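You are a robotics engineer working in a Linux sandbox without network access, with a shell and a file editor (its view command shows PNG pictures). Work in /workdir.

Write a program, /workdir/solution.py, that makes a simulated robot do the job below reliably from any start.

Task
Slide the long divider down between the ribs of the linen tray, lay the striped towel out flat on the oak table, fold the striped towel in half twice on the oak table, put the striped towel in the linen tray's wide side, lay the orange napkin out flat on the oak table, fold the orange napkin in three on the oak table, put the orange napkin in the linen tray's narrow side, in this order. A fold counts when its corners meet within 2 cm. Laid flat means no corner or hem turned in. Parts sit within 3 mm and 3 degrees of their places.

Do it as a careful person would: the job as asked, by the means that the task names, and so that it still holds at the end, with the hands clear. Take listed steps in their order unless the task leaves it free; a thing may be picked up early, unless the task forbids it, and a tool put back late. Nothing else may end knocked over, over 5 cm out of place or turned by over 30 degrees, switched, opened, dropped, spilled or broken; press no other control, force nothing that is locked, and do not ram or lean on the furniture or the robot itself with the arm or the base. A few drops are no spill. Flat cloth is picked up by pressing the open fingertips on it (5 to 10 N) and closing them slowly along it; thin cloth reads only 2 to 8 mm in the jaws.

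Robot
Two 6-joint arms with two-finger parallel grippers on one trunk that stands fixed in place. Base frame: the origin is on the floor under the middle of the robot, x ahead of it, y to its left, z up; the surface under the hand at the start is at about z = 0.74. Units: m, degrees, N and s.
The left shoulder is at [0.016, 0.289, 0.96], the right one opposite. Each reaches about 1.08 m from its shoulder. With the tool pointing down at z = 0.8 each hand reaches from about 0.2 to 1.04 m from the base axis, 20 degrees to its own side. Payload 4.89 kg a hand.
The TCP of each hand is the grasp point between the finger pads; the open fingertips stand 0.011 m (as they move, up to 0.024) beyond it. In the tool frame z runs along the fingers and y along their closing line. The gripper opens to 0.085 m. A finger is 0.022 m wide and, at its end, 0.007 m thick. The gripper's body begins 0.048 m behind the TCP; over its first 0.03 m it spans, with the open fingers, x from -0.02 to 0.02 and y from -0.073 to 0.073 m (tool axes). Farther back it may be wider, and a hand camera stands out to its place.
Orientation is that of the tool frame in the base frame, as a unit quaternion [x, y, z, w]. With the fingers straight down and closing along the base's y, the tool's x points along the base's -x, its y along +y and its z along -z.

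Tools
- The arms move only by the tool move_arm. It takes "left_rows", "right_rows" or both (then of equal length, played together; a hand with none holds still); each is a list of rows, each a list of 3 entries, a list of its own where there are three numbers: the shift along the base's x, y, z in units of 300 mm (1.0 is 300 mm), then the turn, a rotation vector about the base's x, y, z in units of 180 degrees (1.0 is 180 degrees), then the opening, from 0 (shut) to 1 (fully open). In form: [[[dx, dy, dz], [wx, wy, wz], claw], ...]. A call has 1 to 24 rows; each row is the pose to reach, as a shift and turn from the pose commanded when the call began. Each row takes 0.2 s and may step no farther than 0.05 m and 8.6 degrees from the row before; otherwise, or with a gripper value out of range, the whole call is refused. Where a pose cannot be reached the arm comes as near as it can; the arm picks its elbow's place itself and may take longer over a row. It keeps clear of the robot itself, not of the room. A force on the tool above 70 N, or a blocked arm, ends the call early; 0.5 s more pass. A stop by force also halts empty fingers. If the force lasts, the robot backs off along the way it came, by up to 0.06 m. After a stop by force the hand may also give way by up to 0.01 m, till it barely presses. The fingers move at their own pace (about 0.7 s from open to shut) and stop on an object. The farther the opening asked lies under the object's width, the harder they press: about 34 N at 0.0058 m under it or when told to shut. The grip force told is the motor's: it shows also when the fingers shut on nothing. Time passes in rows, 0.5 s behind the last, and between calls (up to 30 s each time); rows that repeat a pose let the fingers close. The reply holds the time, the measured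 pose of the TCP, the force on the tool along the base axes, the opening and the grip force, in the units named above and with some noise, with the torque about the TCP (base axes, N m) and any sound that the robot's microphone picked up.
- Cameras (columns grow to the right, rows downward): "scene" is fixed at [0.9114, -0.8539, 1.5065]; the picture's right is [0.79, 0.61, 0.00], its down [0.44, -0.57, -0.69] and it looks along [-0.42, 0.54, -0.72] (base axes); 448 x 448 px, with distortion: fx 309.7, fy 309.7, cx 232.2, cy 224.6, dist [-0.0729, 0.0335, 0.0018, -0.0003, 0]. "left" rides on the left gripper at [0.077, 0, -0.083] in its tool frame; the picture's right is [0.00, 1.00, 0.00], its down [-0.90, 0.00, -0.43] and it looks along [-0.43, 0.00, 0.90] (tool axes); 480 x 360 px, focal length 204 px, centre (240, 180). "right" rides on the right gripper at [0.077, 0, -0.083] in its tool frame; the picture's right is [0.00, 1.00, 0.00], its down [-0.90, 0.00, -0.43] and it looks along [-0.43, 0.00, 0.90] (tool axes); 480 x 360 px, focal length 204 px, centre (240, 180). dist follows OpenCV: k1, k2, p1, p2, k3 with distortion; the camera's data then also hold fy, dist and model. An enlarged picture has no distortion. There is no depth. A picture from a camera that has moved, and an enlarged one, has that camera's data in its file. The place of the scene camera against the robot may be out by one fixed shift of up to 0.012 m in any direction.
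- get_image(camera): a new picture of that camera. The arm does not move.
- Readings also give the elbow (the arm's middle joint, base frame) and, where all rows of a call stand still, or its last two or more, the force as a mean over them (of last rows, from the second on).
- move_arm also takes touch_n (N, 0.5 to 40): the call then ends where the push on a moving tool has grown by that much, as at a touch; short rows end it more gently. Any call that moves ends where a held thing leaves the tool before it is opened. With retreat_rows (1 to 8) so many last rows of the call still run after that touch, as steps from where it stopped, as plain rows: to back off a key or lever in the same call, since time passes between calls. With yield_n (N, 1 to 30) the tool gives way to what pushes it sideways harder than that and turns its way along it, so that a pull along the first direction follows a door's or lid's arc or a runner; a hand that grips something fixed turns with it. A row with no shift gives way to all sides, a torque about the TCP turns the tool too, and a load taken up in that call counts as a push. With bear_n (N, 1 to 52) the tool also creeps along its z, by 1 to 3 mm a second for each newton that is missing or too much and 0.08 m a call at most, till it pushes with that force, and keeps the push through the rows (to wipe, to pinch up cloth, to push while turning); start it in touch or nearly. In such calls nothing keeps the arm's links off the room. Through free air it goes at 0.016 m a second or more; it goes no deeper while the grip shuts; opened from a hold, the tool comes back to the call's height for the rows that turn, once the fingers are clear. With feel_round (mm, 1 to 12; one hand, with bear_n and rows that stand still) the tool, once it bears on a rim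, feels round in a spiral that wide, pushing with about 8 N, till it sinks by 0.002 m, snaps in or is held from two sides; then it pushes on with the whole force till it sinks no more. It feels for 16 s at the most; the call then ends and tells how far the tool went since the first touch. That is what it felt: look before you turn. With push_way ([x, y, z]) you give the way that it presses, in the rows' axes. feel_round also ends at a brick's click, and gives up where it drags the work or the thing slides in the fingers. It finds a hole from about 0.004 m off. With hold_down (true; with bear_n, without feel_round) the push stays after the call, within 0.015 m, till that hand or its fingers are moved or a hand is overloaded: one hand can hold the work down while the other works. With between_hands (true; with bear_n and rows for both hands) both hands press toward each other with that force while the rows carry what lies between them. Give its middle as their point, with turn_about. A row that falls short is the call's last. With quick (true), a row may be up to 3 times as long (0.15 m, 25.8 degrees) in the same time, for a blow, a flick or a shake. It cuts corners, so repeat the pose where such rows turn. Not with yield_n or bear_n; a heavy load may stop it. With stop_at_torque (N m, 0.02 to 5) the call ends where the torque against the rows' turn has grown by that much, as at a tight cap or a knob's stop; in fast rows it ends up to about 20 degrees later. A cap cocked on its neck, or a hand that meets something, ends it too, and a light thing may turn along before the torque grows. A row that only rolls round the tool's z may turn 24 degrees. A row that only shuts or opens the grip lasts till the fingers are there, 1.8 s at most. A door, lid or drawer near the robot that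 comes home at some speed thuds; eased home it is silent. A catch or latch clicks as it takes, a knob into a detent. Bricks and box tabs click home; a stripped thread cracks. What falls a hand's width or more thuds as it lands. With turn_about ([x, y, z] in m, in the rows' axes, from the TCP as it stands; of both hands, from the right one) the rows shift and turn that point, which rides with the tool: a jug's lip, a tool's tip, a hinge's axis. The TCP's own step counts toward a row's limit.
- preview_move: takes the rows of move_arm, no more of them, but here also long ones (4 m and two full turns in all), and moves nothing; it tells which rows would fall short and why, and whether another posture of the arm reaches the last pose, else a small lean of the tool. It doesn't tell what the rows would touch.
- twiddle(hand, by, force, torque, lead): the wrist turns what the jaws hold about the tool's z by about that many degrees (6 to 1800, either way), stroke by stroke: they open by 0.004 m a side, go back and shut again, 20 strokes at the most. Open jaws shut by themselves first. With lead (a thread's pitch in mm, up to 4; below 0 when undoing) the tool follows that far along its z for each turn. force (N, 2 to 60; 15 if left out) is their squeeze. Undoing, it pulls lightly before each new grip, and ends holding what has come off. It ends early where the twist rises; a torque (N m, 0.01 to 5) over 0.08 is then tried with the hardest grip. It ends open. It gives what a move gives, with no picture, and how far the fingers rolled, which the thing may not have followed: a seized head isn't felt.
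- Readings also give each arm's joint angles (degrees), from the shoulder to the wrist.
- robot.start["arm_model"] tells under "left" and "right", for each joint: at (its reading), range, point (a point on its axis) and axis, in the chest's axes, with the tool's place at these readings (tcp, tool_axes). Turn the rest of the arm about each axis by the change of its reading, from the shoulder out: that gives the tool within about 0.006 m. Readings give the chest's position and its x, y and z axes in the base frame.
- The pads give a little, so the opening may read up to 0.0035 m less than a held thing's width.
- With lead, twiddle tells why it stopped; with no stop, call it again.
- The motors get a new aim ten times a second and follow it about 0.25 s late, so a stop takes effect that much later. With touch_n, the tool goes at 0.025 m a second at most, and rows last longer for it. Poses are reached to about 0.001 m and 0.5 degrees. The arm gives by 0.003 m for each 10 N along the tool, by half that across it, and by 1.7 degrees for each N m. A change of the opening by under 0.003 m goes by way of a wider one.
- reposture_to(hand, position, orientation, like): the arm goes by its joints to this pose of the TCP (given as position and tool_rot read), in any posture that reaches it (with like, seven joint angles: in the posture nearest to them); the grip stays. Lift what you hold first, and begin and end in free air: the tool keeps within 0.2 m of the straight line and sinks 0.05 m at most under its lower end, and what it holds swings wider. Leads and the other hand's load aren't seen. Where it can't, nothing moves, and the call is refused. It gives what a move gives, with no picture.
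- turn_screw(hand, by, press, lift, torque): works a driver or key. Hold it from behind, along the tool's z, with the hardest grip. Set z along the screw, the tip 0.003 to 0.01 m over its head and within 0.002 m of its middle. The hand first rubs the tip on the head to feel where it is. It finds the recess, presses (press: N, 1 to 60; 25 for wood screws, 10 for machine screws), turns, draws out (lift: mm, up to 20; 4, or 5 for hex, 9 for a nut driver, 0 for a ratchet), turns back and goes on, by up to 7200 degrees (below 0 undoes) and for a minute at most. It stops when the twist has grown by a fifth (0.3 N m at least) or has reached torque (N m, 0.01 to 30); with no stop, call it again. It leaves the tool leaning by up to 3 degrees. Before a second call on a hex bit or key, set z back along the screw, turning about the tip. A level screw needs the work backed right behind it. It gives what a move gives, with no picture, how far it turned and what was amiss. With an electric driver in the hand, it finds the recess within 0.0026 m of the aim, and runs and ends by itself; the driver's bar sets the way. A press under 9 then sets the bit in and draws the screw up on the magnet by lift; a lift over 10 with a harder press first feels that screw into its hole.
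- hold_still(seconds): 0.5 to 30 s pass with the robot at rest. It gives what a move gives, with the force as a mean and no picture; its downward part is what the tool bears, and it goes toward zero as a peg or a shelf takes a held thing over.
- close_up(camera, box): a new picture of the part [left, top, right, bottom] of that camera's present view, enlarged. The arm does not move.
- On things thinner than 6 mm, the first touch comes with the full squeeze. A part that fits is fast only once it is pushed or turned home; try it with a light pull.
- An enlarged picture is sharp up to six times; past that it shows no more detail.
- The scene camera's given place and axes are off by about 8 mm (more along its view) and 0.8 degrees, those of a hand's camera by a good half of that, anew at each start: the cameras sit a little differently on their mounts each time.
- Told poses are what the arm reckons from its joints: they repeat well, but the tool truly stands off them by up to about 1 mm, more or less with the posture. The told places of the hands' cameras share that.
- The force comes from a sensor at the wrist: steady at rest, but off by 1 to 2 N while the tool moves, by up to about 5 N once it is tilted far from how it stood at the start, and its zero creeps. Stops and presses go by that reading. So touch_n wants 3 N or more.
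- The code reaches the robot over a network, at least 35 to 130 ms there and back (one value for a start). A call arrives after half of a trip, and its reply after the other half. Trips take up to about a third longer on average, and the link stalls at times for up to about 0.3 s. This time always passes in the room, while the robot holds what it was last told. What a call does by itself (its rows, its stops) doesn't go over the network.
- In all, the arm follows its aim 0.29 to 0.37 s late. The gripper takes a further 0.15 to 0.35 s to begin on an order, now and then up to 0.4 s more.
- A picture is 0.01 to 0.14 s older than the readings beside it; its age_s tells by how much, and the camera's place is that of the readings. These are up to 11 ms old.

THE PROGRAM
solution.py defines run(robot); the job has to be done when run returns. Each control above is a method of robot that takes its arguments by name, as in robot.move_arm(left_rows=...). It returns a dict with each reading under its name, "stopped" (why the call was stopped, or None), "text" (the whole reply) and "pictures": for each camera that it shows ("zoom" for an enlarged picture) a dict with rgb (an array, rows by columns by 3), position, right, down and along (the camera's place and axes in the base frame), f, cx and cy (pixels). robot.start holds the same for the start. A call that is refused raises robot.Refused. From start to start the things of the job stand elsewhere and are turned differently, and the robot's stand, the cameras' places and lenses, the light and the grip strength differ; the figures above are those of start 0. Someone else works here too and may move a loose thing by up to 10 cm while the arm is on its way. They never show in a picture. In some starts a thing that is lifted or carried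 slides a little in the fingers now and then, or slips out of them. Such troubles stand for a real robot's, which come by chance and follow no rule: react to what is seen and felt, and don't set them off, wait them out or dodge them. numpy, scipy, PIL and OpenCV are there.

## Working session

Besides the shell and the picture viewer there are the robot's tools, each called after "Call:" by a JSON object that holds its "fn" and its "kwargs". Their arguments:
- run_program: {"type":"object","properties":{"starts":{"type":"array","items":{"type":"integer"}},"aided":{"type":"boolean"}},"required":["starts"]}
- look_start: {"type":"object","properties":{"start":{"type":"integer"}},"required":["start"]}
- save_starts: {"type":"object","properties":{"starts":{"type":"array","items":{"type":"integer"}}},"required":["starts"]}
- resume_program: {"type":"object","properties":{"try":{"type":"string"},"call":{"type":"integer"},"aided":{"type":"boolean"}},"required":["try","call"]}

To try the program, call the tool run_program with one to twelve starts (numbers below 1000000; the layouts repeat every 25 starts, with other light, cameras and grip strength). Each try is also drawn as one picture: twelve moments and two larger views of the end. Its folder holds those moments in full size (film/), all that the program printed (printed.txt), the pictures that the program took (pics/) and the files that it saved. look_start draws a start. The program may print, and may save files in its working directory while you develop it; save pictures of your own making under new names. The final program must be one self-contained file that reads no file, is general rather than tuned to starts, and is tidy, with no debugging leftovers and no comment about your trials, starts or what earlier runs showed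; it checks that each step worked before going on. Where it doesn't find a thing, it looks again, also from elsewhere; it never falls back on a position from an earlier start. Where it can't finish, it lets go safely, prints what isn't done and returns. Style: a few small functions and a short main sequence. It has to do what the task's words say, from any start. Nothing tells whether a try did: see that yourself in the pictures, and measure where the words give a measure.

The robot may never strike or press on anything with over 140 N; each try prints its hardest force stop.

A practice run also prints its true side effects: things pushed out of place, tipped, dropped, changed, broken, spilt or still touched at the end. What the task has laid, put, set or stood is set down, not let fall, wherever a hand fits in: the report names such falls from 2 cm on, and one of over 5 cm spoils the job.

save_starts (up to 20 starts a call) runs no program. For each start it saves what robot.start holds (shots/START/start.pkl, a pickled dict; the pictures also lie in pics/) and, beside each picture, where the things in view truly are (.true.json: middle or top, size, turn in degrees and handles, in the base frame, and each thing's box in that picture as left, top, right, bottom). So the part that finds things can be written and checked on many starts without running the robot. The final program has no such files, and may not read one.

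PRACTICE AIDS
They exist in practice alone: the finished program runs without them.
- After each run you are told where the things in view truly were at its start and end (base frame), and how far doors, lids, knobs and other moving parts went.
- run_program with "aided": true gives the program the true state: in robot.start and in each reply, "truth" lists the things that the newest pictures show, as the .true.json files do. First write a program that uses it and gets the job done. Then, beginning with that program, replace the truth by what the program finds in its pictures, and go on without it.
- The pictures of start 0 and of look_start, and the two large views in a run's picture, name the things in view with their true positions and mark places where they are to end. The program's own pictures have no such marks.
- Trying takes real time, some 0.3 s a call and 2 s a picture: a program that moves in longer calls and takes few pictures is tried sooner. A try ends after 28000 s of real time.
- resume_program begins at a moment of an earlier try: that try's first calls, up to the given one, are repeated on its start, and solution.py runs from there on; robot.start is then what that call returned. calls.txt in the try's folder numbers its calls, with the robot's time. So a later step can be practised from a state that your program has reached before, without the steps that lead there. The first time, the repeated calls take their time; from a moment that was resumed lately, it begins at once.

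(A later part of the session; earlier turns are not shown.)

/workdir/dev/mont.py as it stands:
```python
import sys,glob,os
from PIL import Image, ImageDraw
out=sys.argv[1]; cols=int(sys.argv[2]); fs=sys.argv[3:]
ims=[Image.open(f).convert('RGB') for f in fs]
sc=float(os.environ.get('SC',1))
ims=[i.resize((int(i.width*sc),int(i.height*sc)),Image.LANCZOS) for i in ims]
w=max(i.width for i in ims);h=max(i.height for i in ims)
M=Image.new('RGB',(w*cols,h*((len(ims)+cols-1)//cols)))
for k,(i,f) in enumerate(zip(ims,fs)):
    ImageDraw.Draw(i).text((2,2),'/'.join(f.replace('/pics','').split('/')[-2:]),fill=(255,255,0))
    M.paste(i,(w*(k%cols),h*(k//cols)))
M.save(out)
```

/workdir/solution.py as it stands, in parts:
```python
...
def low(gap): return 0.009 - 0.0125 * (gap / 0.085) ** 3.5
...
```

```bash
cd /workdir; grep -h -E "DRAG|!" runs/017*/log.txt | cut -c1-140
```

```text
   ! 92.1 right hand out of reach, approached as far as the arm can: row 5 (row 5: the arm would meet the robot's body; short by 0.004 m and
DRAG claw 0.9 yaw 0 tilt 0 force 4 bear 1 dir -1.0 moved 0 0.5 0.5 [-0.5, 0.1, 0.2]
DRAG claw 0.9 yaw 0 tilt 0 force 10 bear 1 dir 1.0 moved 115 1.1 8.6 [-3.1, -0.1, 10.1]
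   ! 115.1 stopped in row 2 (right hand): the held thing left the tool; the commanded pose is now the measured one
DRAG claw 0.9 yaw 0 tilt 0 force 10 bear 0 dir -1.0 moved 120 0.6 11.6 [2.0, 0.1, 9.3]
DRAG claw 0.9 yaw 0 tilt 0 force 10 bear 0 dir 1.0 moved 119 0.8 8.0 [-3.4, 0.3, 8.7]
   ! 137.8 stopped in row 2 (right hand): the held thing left the tool; the commanded pose is now the measured one
DRAG claw 0.9 yaw 0 tilt 15 force 4 bear 1 dir -1.0 moved 0 1.7 1.0 [10.7, -0.2, 20.9]
   ! 148.7 the right wrist leant on something, up to 93 N | hardest press of base, trunk or arm so far: 38 N | stopped in row 6 (right hand)
   ! 149.8 hardest press of base, trunk or arm so far: 38 N
DRAG claw 0.9 yaw 0 tilt 15 force 10 bear 1 dir 1.0 moved 50 1.9 9.9 [0.1, 0.5, 3.5]
   ! 152.5 hardest press of base, trunk or arm so far: 38 N
   ! 153.6 hardest press of base, trunk or arm so far: 38 N
   ! 154.7 hardest press of base, trunk or arm so far: 38 N
   ! 155.8 hardest press of base, trunk or arm so far: 38 N
   ! 157.0 hardest press of base, trunk or arm so far: 38 N
   ! 158.9 hardest press of base, trunk or arm so far: 38 N
   ! 160.0 hardest press of base, trunk or arm so far: 38 N
DRAG claw 0.9 yaw 0 tilt 15 force 10 bear 0 dir -1.0 moved 115 1.0 8.1 [1.7, 0.7, 5.8]
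   ! 162.5 hardest press of base, trunk or arm so far: 38 N
   ! 163.6 hardest press of base, trunk or arm so far: 38 N
   ! 164.7 hardest press of base, trunk or arm so far: 38 N
   ! 165.8 hardest press of base, trunk or arm so far: 38 N
   ! 166.9 hardest press of base, trunk or arm so far: 38 N
   ! 168.0 hardest press of base, trunk or arm so far: 38 N
   ! 169.9 hardest press of base, trunk or arm so far: 38 N
   ! 171.0 hardest press of base, trunk or arm so far: 38 N
DRAG claw 0.9 yaw 0 tilt 15 force 10 bear 0 dir 1.0 moved 119 1.9 8.8 [-2.6, 1.0, 7.2]
   ! 173.5 hardest press of base, trunk or arm so far: 38 N
   ! 174.6 hardest press of base, trunk or arm so far: 38 N
   ! 175.7 hardest press of base, trunk or arm so far: 38 N
   ! 176.8 hardest press of base, trunk or arm so far: 38 N
   ! 177.9 hardest press of base, trunk or arm so far: 38 N
   ! 179.0 hardest press of base, trunk or arm so far: 38 N
   ! 180.1 hardest press of base, trunk or arm so far: 38 N
   ! 182.7 hardest press of base, trunk or arm so far: 38 N
   ! 183.8 hardest press of base, trunk or arm so far: 38 N | stopped in row 2 (right hand): the held thing left the tool; the commanded pos
DRAG claw 0.9 yaw 0 tilt 28 force 4 bear 1 dir -1.0 moved 109 1.6 1.4 [4.0, 3.4, 13.7]
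   ! 186.6 hardest press of base, trunk or arm so far: 38 N
   ! 187.7 hardest press of base, trunk or arm so far: 38 N
   ! 188.8 hardest press of base, trunk or arm so far: 38 N
   ! 189.9 hardest press of base, trunk or arm so far: 38 N
   ! 191.0 hardest press of base, trunk or arm so far: 38 N
   ! 192.9 hardest press of base, trunk or arm so far: 38 N
   ! 194.0 hardest press of base, trunk or arm so far: 38 N
DRAG claw 0.9 yaw 0 tilt 28 force 10 bear 1 dir 1.0 moved 28 1.9 7.4 [-0.3, 0.2, 2.3]
   ! 196.9 hardest press of base, trunk or arm so far: 38 N
   ! 198.0 hardest press of base, trunk or arm so far: 38 N
   ! 199.1 hardest press of base, trunk or arm so far: 38 N
   ! 200.2 hardest press of base, trunk or arm so far: 38 N
   ! 201.3 hardest press of base, trunk or arm so far: 38 N
   ! 202.4 hardest press of base, trunk or arm so far: 38 N
   ! 203.5 hardest press of base, trunk or arm so far: 38 N
   ! 205.2 right hand out of reach, approached as far as the arm can: row 5 (row 5: the arm would meet the robot's body; short by 0.016 m an
   ! 206.1 right hand out of reach, approached as far as the arm can: row 1 (row 1: the arm would meet the robot's body; short by 0.03 m and
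DRAG claw 0.9 yaw 0 tilt 28 force 10 bear 0 dir -1.0 moved 76 2.2 9.6 [2.3, -0.1, 5.6]
   ! 208.7 hardest press of base, trunk or arm so far: 38 N
   ! 209.8 hardest press of base, trunk or arm so far: 38 N
   ! 210.9 hardest press of base, trunk or arm so far: 38 N
   ! 212.0 hardest press of base, trunk or arm so far: 38 N
   ! 213.1 hardest press of base, trunk or arm so far: 38 N
   ! 214.2 hardest press of base, trunk or arm so far: 38 N
   ! 216.1 hardest press of base, trunk or arm so far: 38 N
   ! 217.2 hardest press of base, trunk or arm so far: 38 N
DRAG claw 0.9 yaw 0 tilt 28 force 10 bear 0 dir 1.0 moved 156 2.2 7.8 [-2.2, 0.3, 7.1]
   ! 220.6 hardest press of base, trunk or arm so far: 38 N
   ! 221.7 hardest press of base, trunk or arm so far: 38 N
   ! 222.8 hardest press of base, trunk or arm so far: 38 N
   ! 223.9 hardest press of base, trunk or arm so far: 38 N
   ! 224.9 hardest press of base, trunk or arm so far: 38 N
   ! 226.1 hardest press of base, trunk or arm so far: 38 N
   ! 227.2 hardest press of base, trunk or arm so far: 38 N
   ! 229.1 hardest press of base, trunk or arm so far: 38 N
   ! 230.2 hardest press of base, trunk or arm so far: 38 N
DRAG claw 0.0 yaw 90 tilt 0 force 4 bear 1 dir -1.0 moved 0 0.6 0.8 [-0.2, 1.4, 1.7]
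   ! 232.8 hardest press of base, trunk or arm so far: 38 N
   ! 233.9 hardest press of base, trunk or arm so far: 38 N
   ! 235.1 hardest press of base, trunk or arm so far: 38 N
   ! 236.2 hardest press of base, trunk or arm so far: 38 N
   ! 237.3 hardest press of base, trunk or arm so far: 38 N
   ! 238.2 the right wrist leant on something, up to 61 N | hardest press of base, trunk or arm so far: 61 N | stopped in row 2 (right hand)
   ! 239.3 the right wrist leant on something, up to 69 N | hardest press of base, trunk or arm so far: 63 N
DRAG claw 0.0 yaw 90 tilt 0 force 10 bear 1 dir 1.0 moved 0 1.0 9.5 [-0.1, 1.3, 2.8]
   ! 241.6 hardest press of base, trunk or arm so far: 63 N
   ! 242.7 hardest press of base, trunk or arm so far: 63 N
   ! 243.8 hardest press of base, trunk or arm so far: 63 N
   ! 244.9 hardest press of base, trunk or arm so far: 63 N
   ! 246.8 hardest press of base, trunk or arm so far: 63 N
   ! 247.9 hardest press of base, trunk or arm so far: 63 N
DRAG claw 0.0 yaw 90 tilt 0 force 10 bear 0 dir -1.0 moved 116 1.0 9.2 [1.6, 1.2, 7.1]
   ! 250.2 hardest press of base, trunk or arm so far: 63 N
   ! 251.3 hardest press of base, trunk or arm so far: 63 N
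   ! 252.4 hardest press of base, trunk or arm so far: 63 N
   ! 253.5 hardest press of base, trunk or arm so far: 63 N
   ! 255.4 the right wrist leant on something, up to 18 N | hardest press of base, trunk or arm so far: 63 N
   ! 256.5 the right wrist leant on something, up to 55 N | hardest press of base, trunk or arm so far: 63 N | stopped in row 2 (right hand)
DRAG claw 0.0 yaw 90 tilt 0 force 10 bear 0 dir 1.0 moved 116 0.3 11.5 [-4.7, 0.0, 11.3]
   ! 258.9 the right wrist leant on something, up to 16 N | hardest press of base, trunk or arm so far: 63 N
   ! 260.0 hardest press of base, trunk or arm so far: 63 N
   ! 261.1 hardest press of base, trunk or arm so far: 63 N
   ! 262.2 hardest press of base, trunk or arm so far: 63 N
   ! 263.3 hardest press of base, trunk or arm so far: 63 N
   ! 264.5 hardest press of base, trunk or arm so far: 63 N
   ! 265.6 hardest press of base, trunk or arm so far: 63 N
   ! 267.4 hardest press of base, trunk or arm so far: 63 N
   ! 268.6 hardest press of base, trunk or arm so far: 63 N
DRAG claw 0.0 yaw 90 tilt 15 force 4 bear 1 dir -1.0 moved 0 1.2 1.4 [11.4, 1.8, 21.6]
   ! 271.2 hardest press of base, trunk or arm so far: 63 N
   ! 272.4 hardest press of base, trunk or arm so far: 63 N
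   ! 273.4 hardest press of base, trunk or arm so far: 63 N
   ! 274.6 hardest press of base, trunk or arm so far: 63 N
   ! 275.6 hardest press of base, trunk or arm so far: 63 N
   ! 277.2 hardest press of base, trunk or arm so far: 63 N | stopped in row 5 (right hand): the force on the tool passed its limit at 70 N 
   ! 279.1 the right wrist leant on something, up to 45 N | hardest press of base, trunk or arm so far: 63 N | stopped in row 2 (right hand)
DRAG claw 0.0 yaw 90 tilt 15 force 10 bear 1 dir 1.0 moved 45 1.5 8.5 [-4.2, 0.8, 1.6]
   ! 281.6 hardest press of base, trunk or arm so far: 63 N
   ! 282.7 hardest press of base, trunk or arm so far: 63 N
   ! 283.8 hardest press of base, trunk or arm so far: 63 N
   ! 284.9 hardest press of base, trunk or arm so far: 63 N
   ! 286.0 hardest press of base, trunk or arm so far: 63 N
   ! 287.9 hardest press of base, trunk or arm so far: 63 N
   ! 289.0 hardest press of base, trunk or arm so far: 63 N
DRAG claw 0.0 yaw 90 tilt 15 force 10 bear 0 dir -1.0 moved 115 1.7 7.6 [1.9, 1.3, 8.7]
   ! 291.1 hardest press of base, trunk or arm so far: 63 N
   ! 292.2 hardest press of base, trunk or arm so far: 63 N
   ! 293.3 hardest press of base, trunk or arm so far: 63 N
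   ! 294.4 hardest press of base, trunk or arm so far: 63 N
   ! 295.5 hardest press of base, trunk or arm so far: 63 N
   ! 297.4 hardest press of base, trunk or arm so far: 63 N
   ! 298.5 hardest press of base, trunk or arm so far: 63 N
DRAG claw 0.0 yaw 90 tilt 15 force 10 bear 0 dir 1.0 moved 118 1.3 11.7 [-3.2, -0.2, 9.9]
   ! 300.8 hardest press of base, trunk or arm so far: 63 N
   ! 301.9 hardest press of base, trunk or arm so far: 63 N
   ! 303.0 hardest press of base, trunk or arm so far: 63 N
   ! 304.1 hardest press of base, trunk or arm so far: 63 N
   ! 305.2 hardest press of base, trunk or arm so far: 63 N
   ! 306.4 hardest press of base, trunk or arm so far: 63 N
   ! 307.6 hardest press of base, trunk or arm so far: 63 N
   ! 309.4 hardest press of base, trunk or arm so far: 63 N
   ! 310.6 hardest press of base, trunk or arm so far: 63 N
DRAG claw 0.0 yaw 90 tilt 28 force 4 bear 1 dir -1.0 moved 0 2.4 1.5 [21.5, 1.3, 37.6]
   ! 313.4 hardest press of base, trunk or arm so far: 63 N
   ! 314.6 hardest press of base, trunk or arm so far: 63 N
   ! 315.6 hardest press of base, trunk or arm so far: 63 N
   ! 316.8 hardest press of base, trunk or arm so far: 63 N
   ! 317.9 hardest press of base, trunk or arm so far: 63 N
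   ! 319.0 hardest press of base, trunk or arm so far: 63 N
   ! 320.2 hardest press of base, trunk or arm so far: 63 N | stopped in row 4 (right hand): the force on the tool passed its limit at 70 N 
   ! 321.3 hardest press of base, trunk or arm so far: 63 N
DRAG claw 0.0 yaw 90 tilt 28 force 10 bear 1 dir 1.0 moved 25 1.7 7.6 [-1.4, 0.0, 0.8]
   ! 323.6 hardest press of base, trunk or arm so far: 63 N
   ! 324.7 hardest press of base, trunk or arm so far: 63 N
   ! 325.8 hardest press of base, trunk or arm so far: 63 N
   ! 326.9 hardest press of base, trunk or arm so far: 63 N
   ! 328.0 hardest press of base, trunk or arm so far: 63 N
   ! 329.1 hardest press of base, trunk or arm so far: 63 N
   ! 331.0 hardest press of base, trunk or arm so far: 63 N
   ! 332.1 hardest press of base, trunk or arm so far: 63 N
DRAG claw 0.0 yaw 90 tilt 28 force 10 bear 0 dir -1.0 moved 108 1.3 7.3 [2.1, -0.4, 8.6]
   ! 334.4 hardest press of base, trunk or arm so far: 63 N
   ! 335.5 hardest press of base, trunk or arm so far: 63 N
   ! 336.6 hardest press of base, trunk or arm so far: 63 N
   ! 337.7 hardest press of base, trunk or arm so far: 63 N
   ! 338.8 hardest press of base, trunk or arm so far: 63 N
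   ! 339.9 hardest press of base, trunk or arm so far: 63 N
   ! 341.8 hardest press of base, trunk or arm so far: 63 N
   ! 342.9 hardest press of base, trunk or arm so far: 63 N
DRAG claw 0.0 yaw 90 tilt 28 force 10 bear 0 dir 1.0 moved 108 2.1 8.0 [-14.5, -0.9, 5.6]
   ! 346.2 hardest press of base, trunk or arm so far: 63 N
   ! 347.3 hardest press of base, trunk or arm so far: 63 N
   ! 348.4 hardest press of base, trunk or arm so far: 63 N
   ! 349.5 hardest press of base, trunk or arm so far: 63 N
   ! 350.6 hardest press of base, trunk or arm so far: 63 N
   ! 351.7 hardest press of base, trunk or arm so far: 63 N
   ! 352.8 hardest press of base, trunk or arm so far: 63 N
   ! 354.7 hardest press of base, trunk or arm so far: 63 N
   ! 355.8 hardest press of base, trunk or arm so far: 63 N
DRAG claw 0.0 yaw 0 tilt 0 force 4 bear 1 dir -1.0 moved 108 1.1 2.4 [0.7, 1.1, 4.8]
   ! 358.1 hardest press of base, trunk or arm so far: 63 N
   ! 359.2 hardest press of base, trunk or arm so far: 63 N
   ! 360.3 hardest press of base, trunk or arm so far: 63 N
   ! 361.4 hardest press of base, trunk or arm so far: 63 N
   ! 362.7 the right wrist leant on something, up to 54 N | hardest press of base, trunk or arm so far: 63 N | stopped in row 4 (right hand)
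   ! 363.7 the right wrist leant on something, up to 78 N | hardest press of base, trunk or arm so far: 77 N | stopped in row 2 (right hand)
DRAG claw 0.0 yaw 0 tilt 0 force 10 bear 1 dir 1.0 moved 36 0.9 9.1 [0.0, 0.5, 3.5]
   ! 366.1 hardest press of base, trunk or arm so far: 77 N
   ! 367.2 hardest press of base, trunk or arm so far: 77 N
   ! 368.3 hardest press of base, trunk or arm so far: 77 N
   ! 369.4 hardest press of base, trunk or arm so far: 77 N
   ! 370.5 hardest press of base, trunk or arm so far: 77 N
   ! 372.4 hardest press of base, trunk or arm so far: 77 N
   ! 373.5 hardest press of base, trunk or arm so far: 77 N
DRAG claw 0.0 yaw 0 tilt 0 force 10 bear 0 dir -1.0 moved 116 0.4 10.4 [2.1, 0.9, 9.6]
   ! 375.8 hardest press of base, trunk or arm so far: 77 N
   ! 376.9 hardest press of base, trunk or arm so far: 77 N
   ! 378.0 hardest press of base, trunk or arm so far: 77 N
   ! 379.1 hardest press of base, trunk or arm so far: 77 N
   ! 381.3 the right wrist leant on something, up to 80 N | hardest press of base, trunk or arm so far: 77 N | stopped in row 6 (right hand)
   ! 382.2 the right wrist leant on something, up to 85 N | hardest press of base, trunk or arm so far: 77 N | stopped in row 2 (right hand)
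DRAG claw 0.0 yaw 0 tilt 0 force 10 bear 0 dir 1.0 moved 113 0.5 10.4 [0.2, 0.9, 3.8]
   ! 385.4 the right wrist leant on something, up to 15 N | hardest press of base, trunk or arm so far: 77 N
   ! 387.4 hardest press of base, trunk or arm so far: 77 N
   ! 388.5 hardest press of base, trunk or arm so far: 77 N
   ! 389.6 hardest press of base, trunk or arm so far: 77 N
   ! 390.7 hardest press of base, trunk or arm so far: 77 N
   ! 391.8 hardest press of base, trunk or arm so far: 77 N
   ! 392.9 hardest press of base, trunk or arm so far: 77 N
   ! 394.8 hardest press of base, trunk or arm so far: 77 N
   ! 395.9 hardest press of base, trunk or arm so far: 77 N
DRAG claw 0.0 yaw 0 tilt 15 force 4 bear 1 dir -1.0 moved 0 1.3 1.2 [9.4, 0.5, 21.5]
   ! 398.6 hardest press of base, trunk or arm so far: 77 N
   ! 399.7 hardest press of base, trunk or arm so far: 77 N
   ! 400.8 hardest press of base, trunk or arm so far: 77 N
   ! 401.9 hardest press of base, trunk or arm so far: 77 N
   ! 403.2 hardest press of base, trunk or arm so far: 77 N
   ! 405.6 the right wrist leant on something, up to 131 N | hardest press of base, trunk or arm so far: 77 N | stopped in row 6 (right hand
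   ! 406.8 hardest press of base, trunk or arm so far: 77 N
DRAG claw 0.0 yaw 0 tilt 15 force 10 bear 1 dir 1.0 moved 42 1.4 8.7 [-1.1, 0.7, 2.3]
   ! 410.0 hardest press of base, trunk or arm so far: 77 N
   ! 411.1 hardest press of base, trunk or arm so far: 77 N
   ! 412.2 hardest press of base, trunk or arm so far: 77 N
   ! 413.3 hardest press of base, trunk or arm so far: 77 N
   ! 414.4 hardest press of base, trunk or arm so far: 77 N
   ! 416.3 hardest press of base, trunk or arm so far: 77 N
   ! 417.4 hardest press of base, trunk or arm so far: 77 N
DRAG claw 0.0 yaw 0 tilt 15 force 10 bear 0 dir -1.0 moved 114 0.9 8.7 [1.6, 0.1, 6.7]
   ! 420.4 hardest press of base, trunk or arm so far: 77 N
   ! 421.5 hardest press of base, trunk or arm so far: 77 N
   ! 422.6 hardest press of base, trunk or arm so far: 77 N
   ! 423.7 hardest press of base, trunk or arm so far: 77 N
   ! 424.8 hardest press of base, trunk or arm so far: 77 N
   ! 426.7 hardest press of base, trunk or arm so far: 77 N
   ! 427.8 hardest press of base, trunk or arm so far: 77 N
DRAG claw 0.0 yaw 0 tilt 15 force 10 bear 0 dir 1.0 moved 117 1.3 8.7 [-3.4, 0.2, 9.5]
   ! 430.2 hardest press of base, trunk or arm so far: 77 N
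   ! 431.3 hardest press of base, trunk or arm so far: 77 N
   ! 432.4 hardest press of base, trunk or arm so far: 77 N
   ! 433.5 hardest press of base, trunk or arm so far: 77 N
   ! 434.6 hardest press of base, trunk or arm so far: 77 N
   ! 435.7 hardest press of base, trunk or arm so far: 77 N
   ! 436.8 hardest press of base, trunk or arm so far: 77 N
   ! 438.7 hardest press of base, trunk or arm so far: 77 N
   ! 439.8 hardest press of base, trunk or arm so far: 77 N
DRAG claw 0.0 yaw 0 tilt 28 force 4 bear 1 dir -1.0 moved 55 1.5 1.8 [10.3, 0.3, 44.1]
   ! 442.3 hardest press of base, trunk or arm so far: 77 N
   ! 443.4 hardest press of base, trunk or arm so far: 77 N
   ! 444.6 hardest press of base, trunk or arm so far: 77 N
   ! 445.6 hardest press of base, trunk or arm so far: 77 N
   ! 446.8 hardest press of base, trunk or arm so far: 77 N
   ! 447.9 hardest press of base, trunk or arm so far: 77 N
   ! 449.6 hardest press of base, trunk or arm so far: 77 N | stopped in row 6 (right hand): the force on the tool passed its limit at 88 N 
   ! 450.7 hardest press of base, trunk or arm so far: 77 N
DRAG claw 0.0 yaw 0 tilt 28 force 10 bear 1 dir 1.0 moved 32 1.4 8.8 [-9.2, -0.3, 5.1]
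   ! 453.6 hardest press of base, trunk or arm so far: 77 N
   ! 454.7 hardest press of base, trunk or arm so far: 77 N
   ! 455.8 hardest press of base, trunk or arm so far: 77 N
   ! 456.9 hardest press of base, trunk or arm so far: 77 N
   ! 458.0 hardest press of base, trunk or arm so far: 77 N
   ! 459.9 hardest press of base, trunk or arm so far: 77 N
   ! 461.1 hardest press of base, trunk or arm so far: 77 N
DRAG claw 0.0 yaw 0 tilt 28 force 10 bear 0 dir -1.0 moved 116 1.7 7.4 [1.0, 0.2, 5.4]
   ! 463.6 hardest press of base, trunk or arm so far: 77 N
   ! 464.7 hardest press of base, trunk or arm so far: 77 N
   ! 465.8 hardest press of base, trunk or arm so far: 77 N
   ! 466.9 hardest press of base, trunk or arm so far: 77 N
   ! 468.0 hardest press of base, trunk or arm so far: 77 N
   ! 469.9 hardest press of base, trunk or arm so far: 77 N
   ! 471.0 hardest press of base, trunk or arm so far: 77 N
DRAG claw 0.0 yaw 0 tilt 28 force 10 bear 0 dir 1.0 moved 119 2.1 7.6 [-2.7, -0.1, 8.1]
```

```bash
cd /workdir && cat > dev/m1.py <<'E'
import numpy as np
import cv2
from scipy.spatial.transform import Rotation as Rot

X, Y, UP = np.eye(3)
HANDS = ("left", "right")
SHOULDER = {"left": np.array([0.06, 0.42, 0.96]), "right": np.array([0.06, -0.42, 0.96])}
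TABLE = 0.74
TIP = 0.024
OPEN = 0.085
WRIST = 0.266

def unit(v): return np.asarray(v, float) / np.linalg.norm(v)
def heading(v): return np.degrees(np.arctan2(v[1], v[0]))
def at(p, z=0.0): return np.array([p[0], p[1], TABLE + z])
def flat(v): return unit([v[0], v[1], 0])
def turn(axis, a): return Rot.from_rotvec(axis * np.radians(a))
def way(a): return turn(UP, a).apply(X)
def tool(yaw=0.0, pitch=0.0): return turn(UP, yaw) * turn(Y, 180 - pitch)

class Arms:
    def __init__(s, robot):
        s.robot, s.last, s.aim = robot, robot.start, {}
        for h in HANDS: s.settle(h, 0.0 if s.last[h + "_gripper_force"] > 5 else min(s.width(h), OPEN))
    def settle(s, h, gap):
        r = Rot.from_quat(s.last[h + "_tool_rot"])
        s.aim[h] = (np.array(s.last[h + "_position"]) + r.apply(UP * TIP), r, gap)
    def width(s, h): return s.last[h + "_gripper_width"]
    def force(s, h): return np.array(s.last[h + "_contact_force"])
    def path(s, ways, step, rows):
        now, path = {h: s.aim[h] for h in ways[0]}, []
        for w in ways:
            goal = {h: [b if a is None else a for a, b in zip((*w[h], None, None), now[h])] for h in now}
            spin = {h: (goal[h][1] * now[h][1].inv()).as_rotvec() for h in now}
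            n = max(max(np.linalg.norm(goal[h][0] - now[h][0]) / step, np.linalg.norm(spin[h]) / 0.14, rows) for h in now)
            for t in np.linspace(0, 1, int(np.ceil(n)) + 1)[1:]:
                path.append({h: (p + t * (goal[h][0] - p), Rot.from_rotvec(t * spin[h]) * r, g + t * (goal[h][2] - g)) for h, (p, r, g) in now.items()})
            now = path[-1]
        return path
    def row(s, h, pose):
        (p0, r0, _), (p, r, gap) = s.aim[h], pose
        shift = p - p0 - (r.apply(UP) - r0.apply(UP)) * TIP
        return [(shift / 0.3).tolist(), ((r * r0.inv()).as_rotvec() / np.pi).tolist(), float(np.clip(gap / OPEN, 0, 1))]
    def go(s, *ways, step=0.045, rows=1, hold=0, **kw):
        path = s.path(ways, step, rows); path += path[-1:] * hold
        while path:
            part = path[:24]
            s.last = s.robot.move_arm(**{h + "_rows": [s.row(h, w[h]) for w in part] for h in part[0]}, **kw)
            stop = s.last["stopped"] or ("short" if "out of reach" in s.last["text"] else None)
            note(s)
            if not stop:
                s.aim.update(part[-1]); path = path[24:]
                continue
            for h in part[0]: s.settle(h, s.aim[h][2])
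            if "left the tool" not in s.last["text"]: return stop
            k = min(range(len(part)), key=lambda k: sum(np.linalg.norm(part[k][h][0] - s.aim[h][0]) for h in part[0]) - 1e-4 * k)
            path = s.path(path[min(k + 1, len(path) - 1):], 0.045, 1)
    def shift(s, hands, d, gap=None, **kw):
        return s.go({h: (s.aim[h][0] + d, None, gap) for h in hands}, **kw)

def stretch(h, p, r):
    w = p - r.apply(UP * WRIST) - SHOULDER[h]
    return np.hypot(np.sqrt(max(w[:2] @ w[:2] - 0.134 ** 2, 0)) - 0.1, w[2])
def leaned(h, p, r):
    axis = np.cross(UP, flat(p - SHOULDER[h]))
    for a in sorted(range(-40, 41, 2), key=abs):
        q = turn(axis, a) * r
        if stretch(h, p, q) < 0.79 and np.linalg.norm((p - q.apply(UP * WRIST) - SHOULDER[h])[:2]) > 0.335: return q
    return r
def loose(g): return {h: (p, leaned(h, p, r)) for h, (p, r) in g.items()}
def pair(p, q, lean=(4, 4)):
    if (p - q) @ way(62) < 0: p, q = q, p
    return loose({"left": (p, tool(heading(q - p), lean[0])), "right": (q, tool(heading(p - q), lean[1]))})
def touching(p, r, gap):
    x, y, z = np.abs(r.as_matrix()[2])
    return p + UP * (0.011 * x + (gap / 2 + 0.007) * y - 0.0125 * (gap / OPEN) ** 3.5 * z)
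def above(g, z, gap):
    return {h: (touching(p, r, gap) + UP * z, r, gap) for h, (p, r) in g.items()}
def press(b, g, gap, force=9.0, high=0.07):
    b.go(above(g, high, gap), above(g, 0.025, gap))
    zero = {h: b.force(h)[2] for h in g}
    b.go(above(g, 0.006, gap), above(g, 0.0, gap))
    for k in range(5):
        lack = {h: force - b.force(h)[2] + zero[h] for h in g}
        if max(map(abs, lack.values())) < 0.2 * force: break
        b.go({h: (b.aim[h][0] - UP * 0.0003 * lack[h],) for h in g})
    return k
def side(c, u):
    i = max(range(4), key=lambda i: flat((c[i] + c[i - 1]) - (c[i - 2] + c[i - 3])) @ u)
    return c[i], c[i - 1], c[i - 3], c[i - 2]
def inset(c, u, s, e, **kw):
    p, q, P, Q = side(c, u); v = flat(p - q)
    return pair(at(p + flat(P - p) * s - v * e), at(q + flat(Q - q) * s + v * e), **kw)
E
cat > dev/dbg.py <<'E'
import pickle, time
np.set_printoptions(precision=4, suppress=True, linewidth=200)
TOWEL, NAPKIN = "striped towel", "orange napkin"
KNOWN = {}; COUNT = [0]
def log(*a):
    with open("log.txt", "a") as f: print(*a, file=f)
def mm(v): return str(np.round(np.asarray(v) * 1000).astype(int).tolist()).replace(" ", "")
def note(b):
    KNOWN.update({x["name"]: x for x in (b.last.get("truth") or [])})
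    extra = [l for l in b.last["text"].split("\n") if not l.startswith(("left_", "right_", "chest", "time", "left joints", "right joints", "hardest")) and "stops so far" not in l]
    if extra: log("   !", b.last["time"], " | ".join(extra)[:200])
def own(N): return np.array(KNOWN[N]["own_corners"])
def outline(N): return np.array(KNOWN[N]["corners"])
def grips(b, hs): return " ".join("%s%.1f/%d" % (h[0], b.width(h) * 1000, b.last[h + "_gripper_force"]) for h in hs)
def keep(tag, p, rep=None):
    cv2.imwrite(f"s{COUNT[0]:02d}_{tag}.png", p["rgb"][..., ::-1])
    if rep: pickle.dump(dict(pic=p, truth=rep.get("truth")), open(f"s{COUNT[0]:02d}_{tag}.pkl", "wb"))
    COUNT[0] += 1
def snap(b, h, tag=""):
    rep = b.robot.get_image(camera=h); keep(h[0] + tag, rep["pictures"][h], rep)
    KNOWN.update({x["name"]: x for x in (rep.get("truth") or [])})
def show(b, tag, c, rad=0.27):
    if not hasattr(b, "scene"): b.scene = b.robot.get_image(camera="scene")["pictures"]["scene"]
    p = b.scene; d = np.array(c) - p["position"]; z = d @ p["along"]
    u, v, r = p["cx"] + p["f"] * (d @ p["right"]) / z, p["cy"] + p["f"] * (d @ p["down"]) / z, p["f"] * rad / z
    rep = b.robot.close_up(camera="scene", box=[int(np.clip(x, 0, 448)) for x in (u - r, v - 0.75 * r, u + r, v + 0.75 * r)])
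    keep(tag, rep["pictures"]["zoom"], rep); KNOWN.update({x["name"]: x for x in (rep.get("truth") or [])})
def report(b, N, tag):
    t = KNOWN[N]; c = own(N)
    log("##", tag, "t", b.last["time"], "open", t["lies_open"], "top", t["top_z"], "sides", mm(np.linalg.norm(c - np.roll(c, 1, 0), axis=1)), "own", mm(c), "outline", mm(outline(N)[:, :2]))
    return t["lies_open"]
def top_view(b, N, tag, line=90):
    c = outline(N).mean(0); v = way(line); l = c + way(max(line, 70)) * 0.4; l[0] = max(l[0], 0.4); r = tool(line, -5)
    b.go({"left": (at(l, 0.21), tool(line - 180, 10)), "right": (at(np.maximum(c - v * 0.04, [0.40, -9, 0]), 0.36) + r.apply([-0.077, 0, 0.107]), r, OPEN)})
    snap(b, "right", tag)
    return report(b, N, tag)
E
cat > dev/sum.py <<'E'
import sys,glob,re
for d in sorted(glob.glob(f'runs/{sys.argv[1]}_*'),key=lambda d:int(d.split('start')[1])):
    out=[]
    for l in open(d+'/log.txt'):
        if l.startswith('{'): out.append(re.sub(r"['{} ]","",l.strip()))
        elif l.startswith('## EXC'): out.append(l.strip())
        elif l.startswith('##'): w=l.split(); out.append(f'{w[1]}:{w[5]}')
        elif l.startswith('>'): out.append(l[1:].strip().replace('|','\n'))
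        elif l.startswith('   !'): out.append('!'+('LEANT' if 'leant' in l else 'reach' if 'out of reach' in l else 'left' if 'held thing' in l else 'force' if 'force' in l else l[5:60]))
    print(d.split('_')[1][5:],' '.join(out))
E
cat > dev/e.py <<'E'
def run(robot):
    b = Arms(robot); note(b); N = TOWEL; show(b, "s", [0.55, -0.3, 0.74])
    for gap, force, lean, rows in ((0.04, 9, 3, 1), (0.04, 9, 3, 4), (0.03, 9, 3, 2), (0.03, 14, 3, 2), (0.04, 14, 3, 2), (0.04, 6, 3, 2), (0.05, 9, 3, 3), (0.04, 9, 15, 2), (0.04, 14, 15, 2), (0.024, 9, 3, 2), (0.03, 9, 3, 2), (0.035, 9, 3, 2)):
        c = own(N); p, q = at((c[0] + c[3]) / 2), at((c[1] + c[2]) / 2); v = flat(p - q); g = pair(p - v * 0.022, q + v * 0.022, (lean, lean))
        k = press(b, g, gap, force); low = dict(b.aim); f0 = [b.force(h)[2] for h in g]
        b.shift(g, 0, 0.0, rows=rows); f1 = [b.force(h)[2] for h in g]; d = (own(N) - c)[[0, 3, 1, 2], 0]; w = grips(b, g)
        b.shift(g, UP * 0.015); snap(b, "right"); snap(b, "left"); w += " up " + grips(b, g)
        b.go({h: low[h][:2] for h in g}); b.shift(g, 0, gap + 0.012, rows=3); b.shift(g, UP * 0.04)
        log(">|", gap, force, lean, rows, k, mm([low[h][0][2] - TABLE for h in g]), np.array(f0), np.array(f1), mm(d), w, "back", mm((own(N) - c)[[0, 3, 1, 2], 0]), KNOWN[N]["top_z"])
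E
cat dev/m1.py dev/dbg.py dev/e.py > solution.py
```

```text
(no output)
```

Call:
{"fn": "resume_program", "kwargs": {"try": "014_start11", "call": 40, "aided": true}}

```text
start 11: the program ran to its end; ended at 299 s after 138 calls; force stops 0; side effects: none; picture: runs/018_start11/film.png
truly, at the start (base frame, m): linen tray middle [0.593, 0.337, 0.762], turned -91.0 degrees; long divider middle [0.626, 0.596, 0.777], turned 2.0 degrees; striped towel middle [0.777, -0.282, 0.745], its own corners [[0.708, -0.136, 0.741], [0.687, -0.421, 0.741], [0.89, -0.427, 0.741], [0.875, -0.141, 0.741]], 48% lying open; oak table top [0.58, 0.17, 0.74], turned -90.0 degrees; linen tray's wide side top [0.594, 0.408, 0.745], turned -91.0 degrees; orange napkin middle [0.724, -0.026, 0.744], its own corners [[0.587, -0.043, 0.741], [0.846, -0.077, 0.741], [0.861, 0.052, 0.741], [0.599, 0.048, 0.741]], 52% lying open; linen tray's narrow side top [0.59, 0.236, 0.745], turned -91.0 degrees
truly, at the end (base frame, m): linen tray middle [0.593, 0.337, 0.762], turned -91.0 degrees; long divider middle [0.626, 0.596, 0.777], turned 2.0 degrees; striped towel middle [0.579, -0.273, 0.744], its own corners [[0.481, -0.08, 0.742], [0.399, -0.359, 0.741], [0.714, -0.454, 0.741], [0.751, -0.16, 0.741]], 71% lying open; oak table top [0.58, 0.17, 0.74], turned -90.0 degrees; linen tray's wide side top [0.594, 0.408, 0.745], turned -91.0 degrees; orange napkin middle [0.724, -0.026, 0.744], its own corners [[0.587, -0.043, 0.741], [0.846, -0.077, 0.741], [0.861, 0.052, 0.741], [0.599, 0.048, 0.741]], 52% lying open; linen tray's narrow side top [0.59, 0.236, 0.745], turned -91.0 degrees; folded yellow t-shirt middle [0.665, -0.605, 0.771], turned -89.0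 degrees; folded yellow t-shirt middle [0.675, -0.601, 0.75], turned -91.0 degrees; teal t-shirt middle [0.389, -0.609, 0.773], its own corners (two of the hem, then the upper outer ends) [[0.434, -0.603, 0.743], [0.393, -0.597, 0.741], [0.342, -0.537, 0.741], [0.408, -0.711, 0.741]], the middle of its top edge [0.335, -0.623, 0.747], 21% lying open
```

```bash
cd /workdir; python3 dev/sum.py 018; tail -5 runs/018*/printed.txt
```

```text
11 
 0.04 9 3 1 2 [-4,-3] [8.  8.3] [ 9.3 13.5] [25,-20,18,-14] l2.2/35 r4.4/5 up l2.2/35 r2.2/36 back [20,-22,16,-17] 0.76 
 0.04 9 3 4 2 [-3,-3] [6.2 9. ] [9.1 8. ] [22,-3,9,-8] l3.0/15 r4.4/10 up l3.0/15 r3.0/5 back [17,-4,2,-12] 0.76 
 0.03 9 3 2 2 [-2,-2] [ 7.8 10.4] [9.  9.4] [12,-1,4,0] l3.0/12 r2.2/35 up l2.2/10 r2.2/36 back [12,-3,1,-1] 0.76 
 0.03 14 3 2 2 [-5,-4] [12.5 13. ] [14.3 31.2] [14,1,7,-12] l6.7/15 r2.2/35 up l2.2/35 r2.2/35 back [0,-2,4,-11] 0.762 
 0.04 14 3 2 2 [-5,-5] [12.  12.9] [18.   8.8] [17,-4,7,-10] l7.8/26 r3.3/15 up l3.0/9 r3.3/15 back [21,-4,3,-10] 0.77 
 0.04 6 3 2 3 [-3,-2] [6.  6.4] [10.1 11.2] [33,2,5,-23] l4.1/36 r4.1/10 up l3.3/35 r3.7/9 back [64,2,10,-24] 0.773 
 0.05 9 3 3 3 [-6,-4] [8.  8.1] [13.2 31. ] [-10,-20,25,-3] l1.9/35 r3.0/33 up l1.9/35 r2.2/33 back [-9,-13,25,-2] 0.775 
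 0.04 9 15 2 4 [-4,1] [9.3 9.9] [11.2 14.7] [-1,-11,-5,6] l4.1/12 r2.2/12 up l4.1/13 r2.2/11 back [-1,-11,-5,5] 0.767 
 0.04 14 15 2 2 [-4,-1] [11.8 14.2] [14.4 33.8] [0,2,-5,-3] l4.1/35 r1.9/5 up l3.7/35 r1.9/5 back [1,3,-4,-7] 0.771 
 0.024 9 3 2 2 [-2,-1] [8.  8.1] [11.5 14.4] [0,1,-1,1] l6.7/13 r0.0/29 up l1.5/35 r0.0/29 back [-5,12,0,-2] 0.767 
 0.03 9 3 2 1 [-1,-1] [8.3 8.6] [7.7 8.1] [4,2,-1,-7] l3.7/5 r0.0/29 up l1.5/35 r0.0/28 back [5,2,-1,0] 0.763 
 0.035 9 3 2 2 [-2,-2] [8.1 7.9] [ 9.6 11.5] [0,-11,-4,-5] l1.5/36 r3.3/35 up l1.5/35 r1.9/31 back [1,-8,-3,-2] 0.763
```

```bash
cd /workdir && python3 - <<'E'
import cv2,numpy as np
d='runs/018_start11/'
ims=[cv2.resize(cv2.imread(f)[130:290,120:360],None,fx=2.2,fy=2.2,interpolation=cv2.INTER_CUBIC) for f in [d+'s01_r.png',d+'s02_l.png',d+'s03_r.png',d+'s04_l.png','runs/015_start3/s06_rridge.png','runs/015_start14/s05_rbite.png']]
cv2.imwrite('/tmp/m.png',np.vstack([np.hstack(ims[:3]),np.hstack(ims[3:])]))
E
sed -n 41,62p runs/018_start11/calls.txt | tr '\n' ';'
```

```text
41 77.7 s get_image;42 77.8 s close_up;43 80.4 s move_arm;44 81.5 s move_arm;45 82.5 s move_arm;46 83.4 s move_arm;47 89.1 s move_arm;48 90.6 s move_arm;49 90.7 s get_image;50 90.8 s get_image;51 91.7 s move_arm;52 95.8 s move_arm;53 96.7 s move_arm;54 97.8 s move_arm;55 98.9 s move_arm;56 99.8 s move_arm;57 100.7 s move_arm;58 108.3 s move_arm;59 109.2 s move_arm;60 109.3 s get_image;61 109.4 s get_image;62 110.3 s move_arm;
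```

View /tmp/m.png

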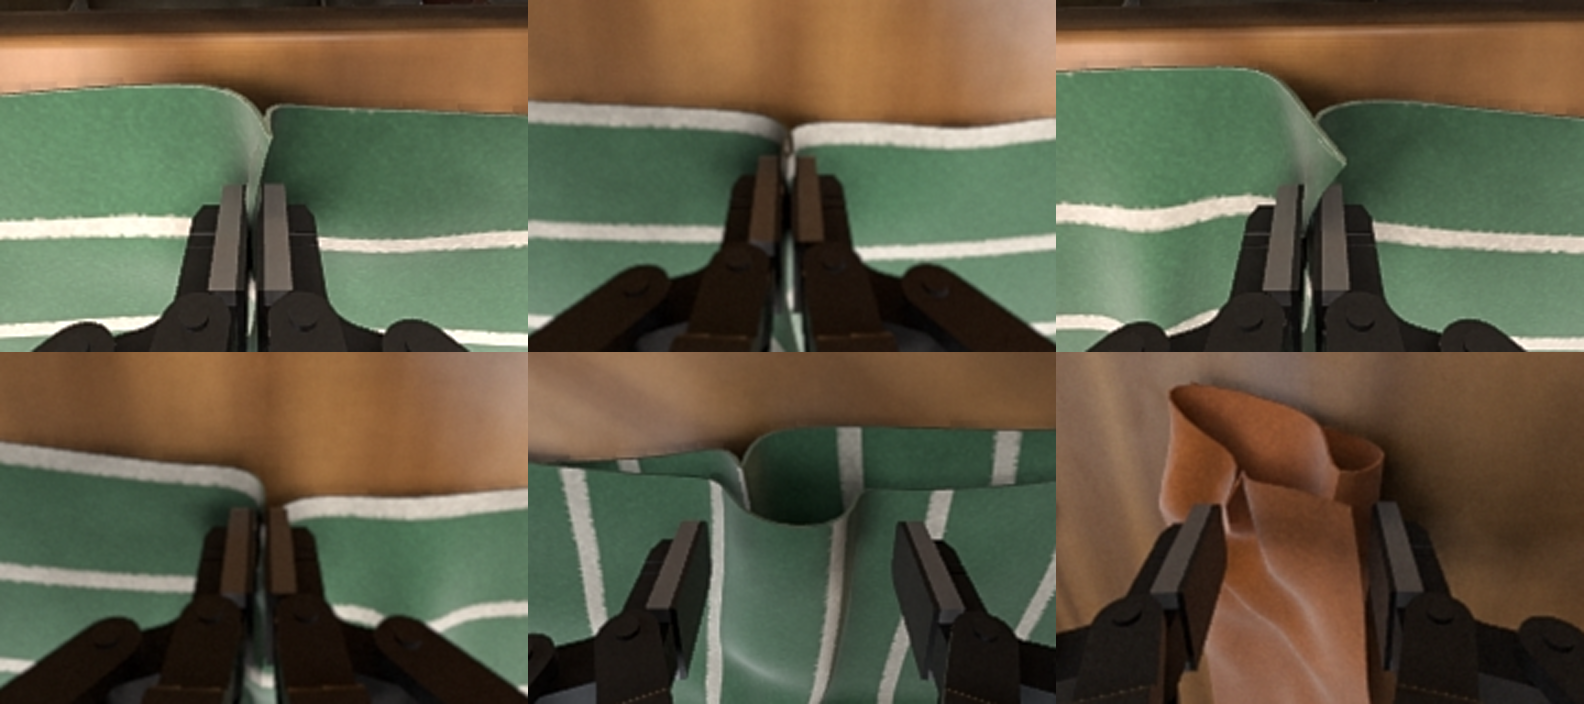

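```bash
cd /workdir && cat > dev/e.py <<'E'
def drag(b, g, goal, gap=0.0, **kw):
    press(b, g, gap, 10)
    b.go({h: (b.aim[h][0] + touching(p, r, gap) - touching(*g[h], gap), r) for h, (p, r) in goal.items()}, **kw); log("> F", [round(b.force(h)[2]) for h in g])
    b.shift(g, UP * 0.08)
def moved(g, d): return pair(g["left"][0] + d, g["right"][0] + d)
def run(robot):
    b = Arms(robot); note(b); N = TOWEL; show(b, "s", [0.55, -0.3, 0.74]); edge = 0.24
    g = inset(outline(N), X, 0.015, 0.03); drag(b, g, moved(g, X * 0.145), step=0.148, quick=True); top_view(b, N, "quick")
    c = outline(N); g = inset(c, -X, 0.018, 0.03); drag(b, g, moved(g, X * (edge - np.sort(c[:, 0])[:2].mean() - 0.018))); show(b, "e1", [edge, -0.2, 0.74]); report(b, N, "e1")
    g = pair(at([edge + 0.09, g["left"][0][1] - 0.02]), at([edge + 0.09, g["right"][0][1] + 0.02])); drag(b, g, moved(g, -X * 0.06)); show(b, "e2", [edge, -0.2, 0.74]); report(b, N, "e2")
    g = inset(outline(N), X, 0.015, 0.03); drag(b, g, moved(g, X * 0.15)); top_view(b, N, "flat")
E
cat dev/m1.py dev/dbg.py dev/e.py > solution.py; tail -3 runs/016_start2/calls.txt
```

```text
19 29.0 s move_arm
20 32.1 s move_arm
21 32.2 s get_image
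```

Call:
{"fn": "resume_program", "kwargs": {"try": "016_start2", "call": 20, "aided": true}}

```text
start 2: the program ran to its end; ended at 79 s after 40 calls; force stops 1, the hardest at 70 N; side effects: none; picture: runs/019_start2/film.png
truly, at the start (base frame, m): linen tray middle [0.662, 0.382, 0.762], turned -88.0 degrees; long divider middle [0.684, 0.641, 0.777], turned 2.0 degrees; striped towel middle [0.83, -0.22, 0.745], its own corners [[0.747, -0.079, 0.741], [0.749, -0.364, 0.741], [0.952, -0.356, 0.741], [0.918, -0.072, 0.741]], 48% lying open; oak table top [0.63, 0.22, 0.74], turned -90.0 degrees; linen tray's wide side top [0.66, 0.453, 0.745], turned -88.0 degrees; orange napkin middle [0.849, 0.046, 0.744], its own corners [[0.712, 0.045, 0.741], [0.965, -0.018, 0.741], [0.994, 0.108, 0.741], [0.734, 0.134, 0.741]], 52% lying open; linen tray's narrow side top [0.665, 0.281, 0.745], turned -88.0 degrees; divider stand middle [0.684, 0.641, 0.755], turned 2.0 degrees
truly, at the end (base frame, m): linen tray middle [0.662, 0.382, 0.762], turned -88.0 degrees; long divider middle [0.684, 0.641, 0.777], turned 2.0 degrees; striped towel middle [0.501, -0.189, 0.741], its own corners [[0.277, -0.035, 0.741], [0.292, -0.311, 0.741], [0.721, -0.338, 0.741], [0.726, -0.05, 0.741]], 100% lying open; oak table top [0.63, 0.22, 0.74], turned -90.0 degrees; linen tray's wide side top [0.66, 0.453, 0.745], turned -88.0 degrees; orange napkin middle [0.849, 0.046, 0.744], its own corners [[0.712, 0.045, 0.741], [0.965, -0.018, 0.741], [0.994, 0.108, 0.741], [0.734, 0.134, 0.741]], 52% lying open; linen tray's narrow side top [0.665, 0.281, 0.745], turned -88.0 degrees
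```

```bash
cd /workdir; cat runs/019*/log.txt; tail -5 runs/019*/printed.txt; SC=0.6 python3 dev/mont.py /tmp/m.png 4 runs/019_start2/s0[1-4]*.png
```

```text
> F [7, 11]
## quick t 44.8 open 0.92 top 0.748 sides [370,295,374,288] own [[488,-34,741],[484,-329,741],[858,-334,741],[858,-46,741]] outline [[451,-37],[449,-329],[858,-334],[858,-46]]
> F [9, 2]
## e1 t 56.3 open 0.93 top 0.751 sides [376,295,374,289] own [[260,-34,741],[257,-329,741],[631,-338,741],[636,-49,741]] outline [[224,-38],[221,-328],[631,-338],[636,-49]]
   ! 62.0 stopped in row 1 (right hand): the force on the tool passed its limit at 70 N (the readings are from after the stop); the commanded pose is now the measured one
> F [10, 0]
## e2 t 66.6 open 0.83 top 0.749 sides [350,293,336,289] own [[229,-34,717],[238,-325,747],[574,-338,741],[578,-49,741]] outline [[207,-332],[574,-338],[578,-49],[215,-37]]
> F [8, 10]
## flat t 78.5 open 1.0 top 0.743 sides [449,276,430,288] own [[277,-35,741],[292,-311,741],[721,-338,741],[726,-50,741]] outline [[277,-35],[292,-329],[721,-338],[726,-50]]
```

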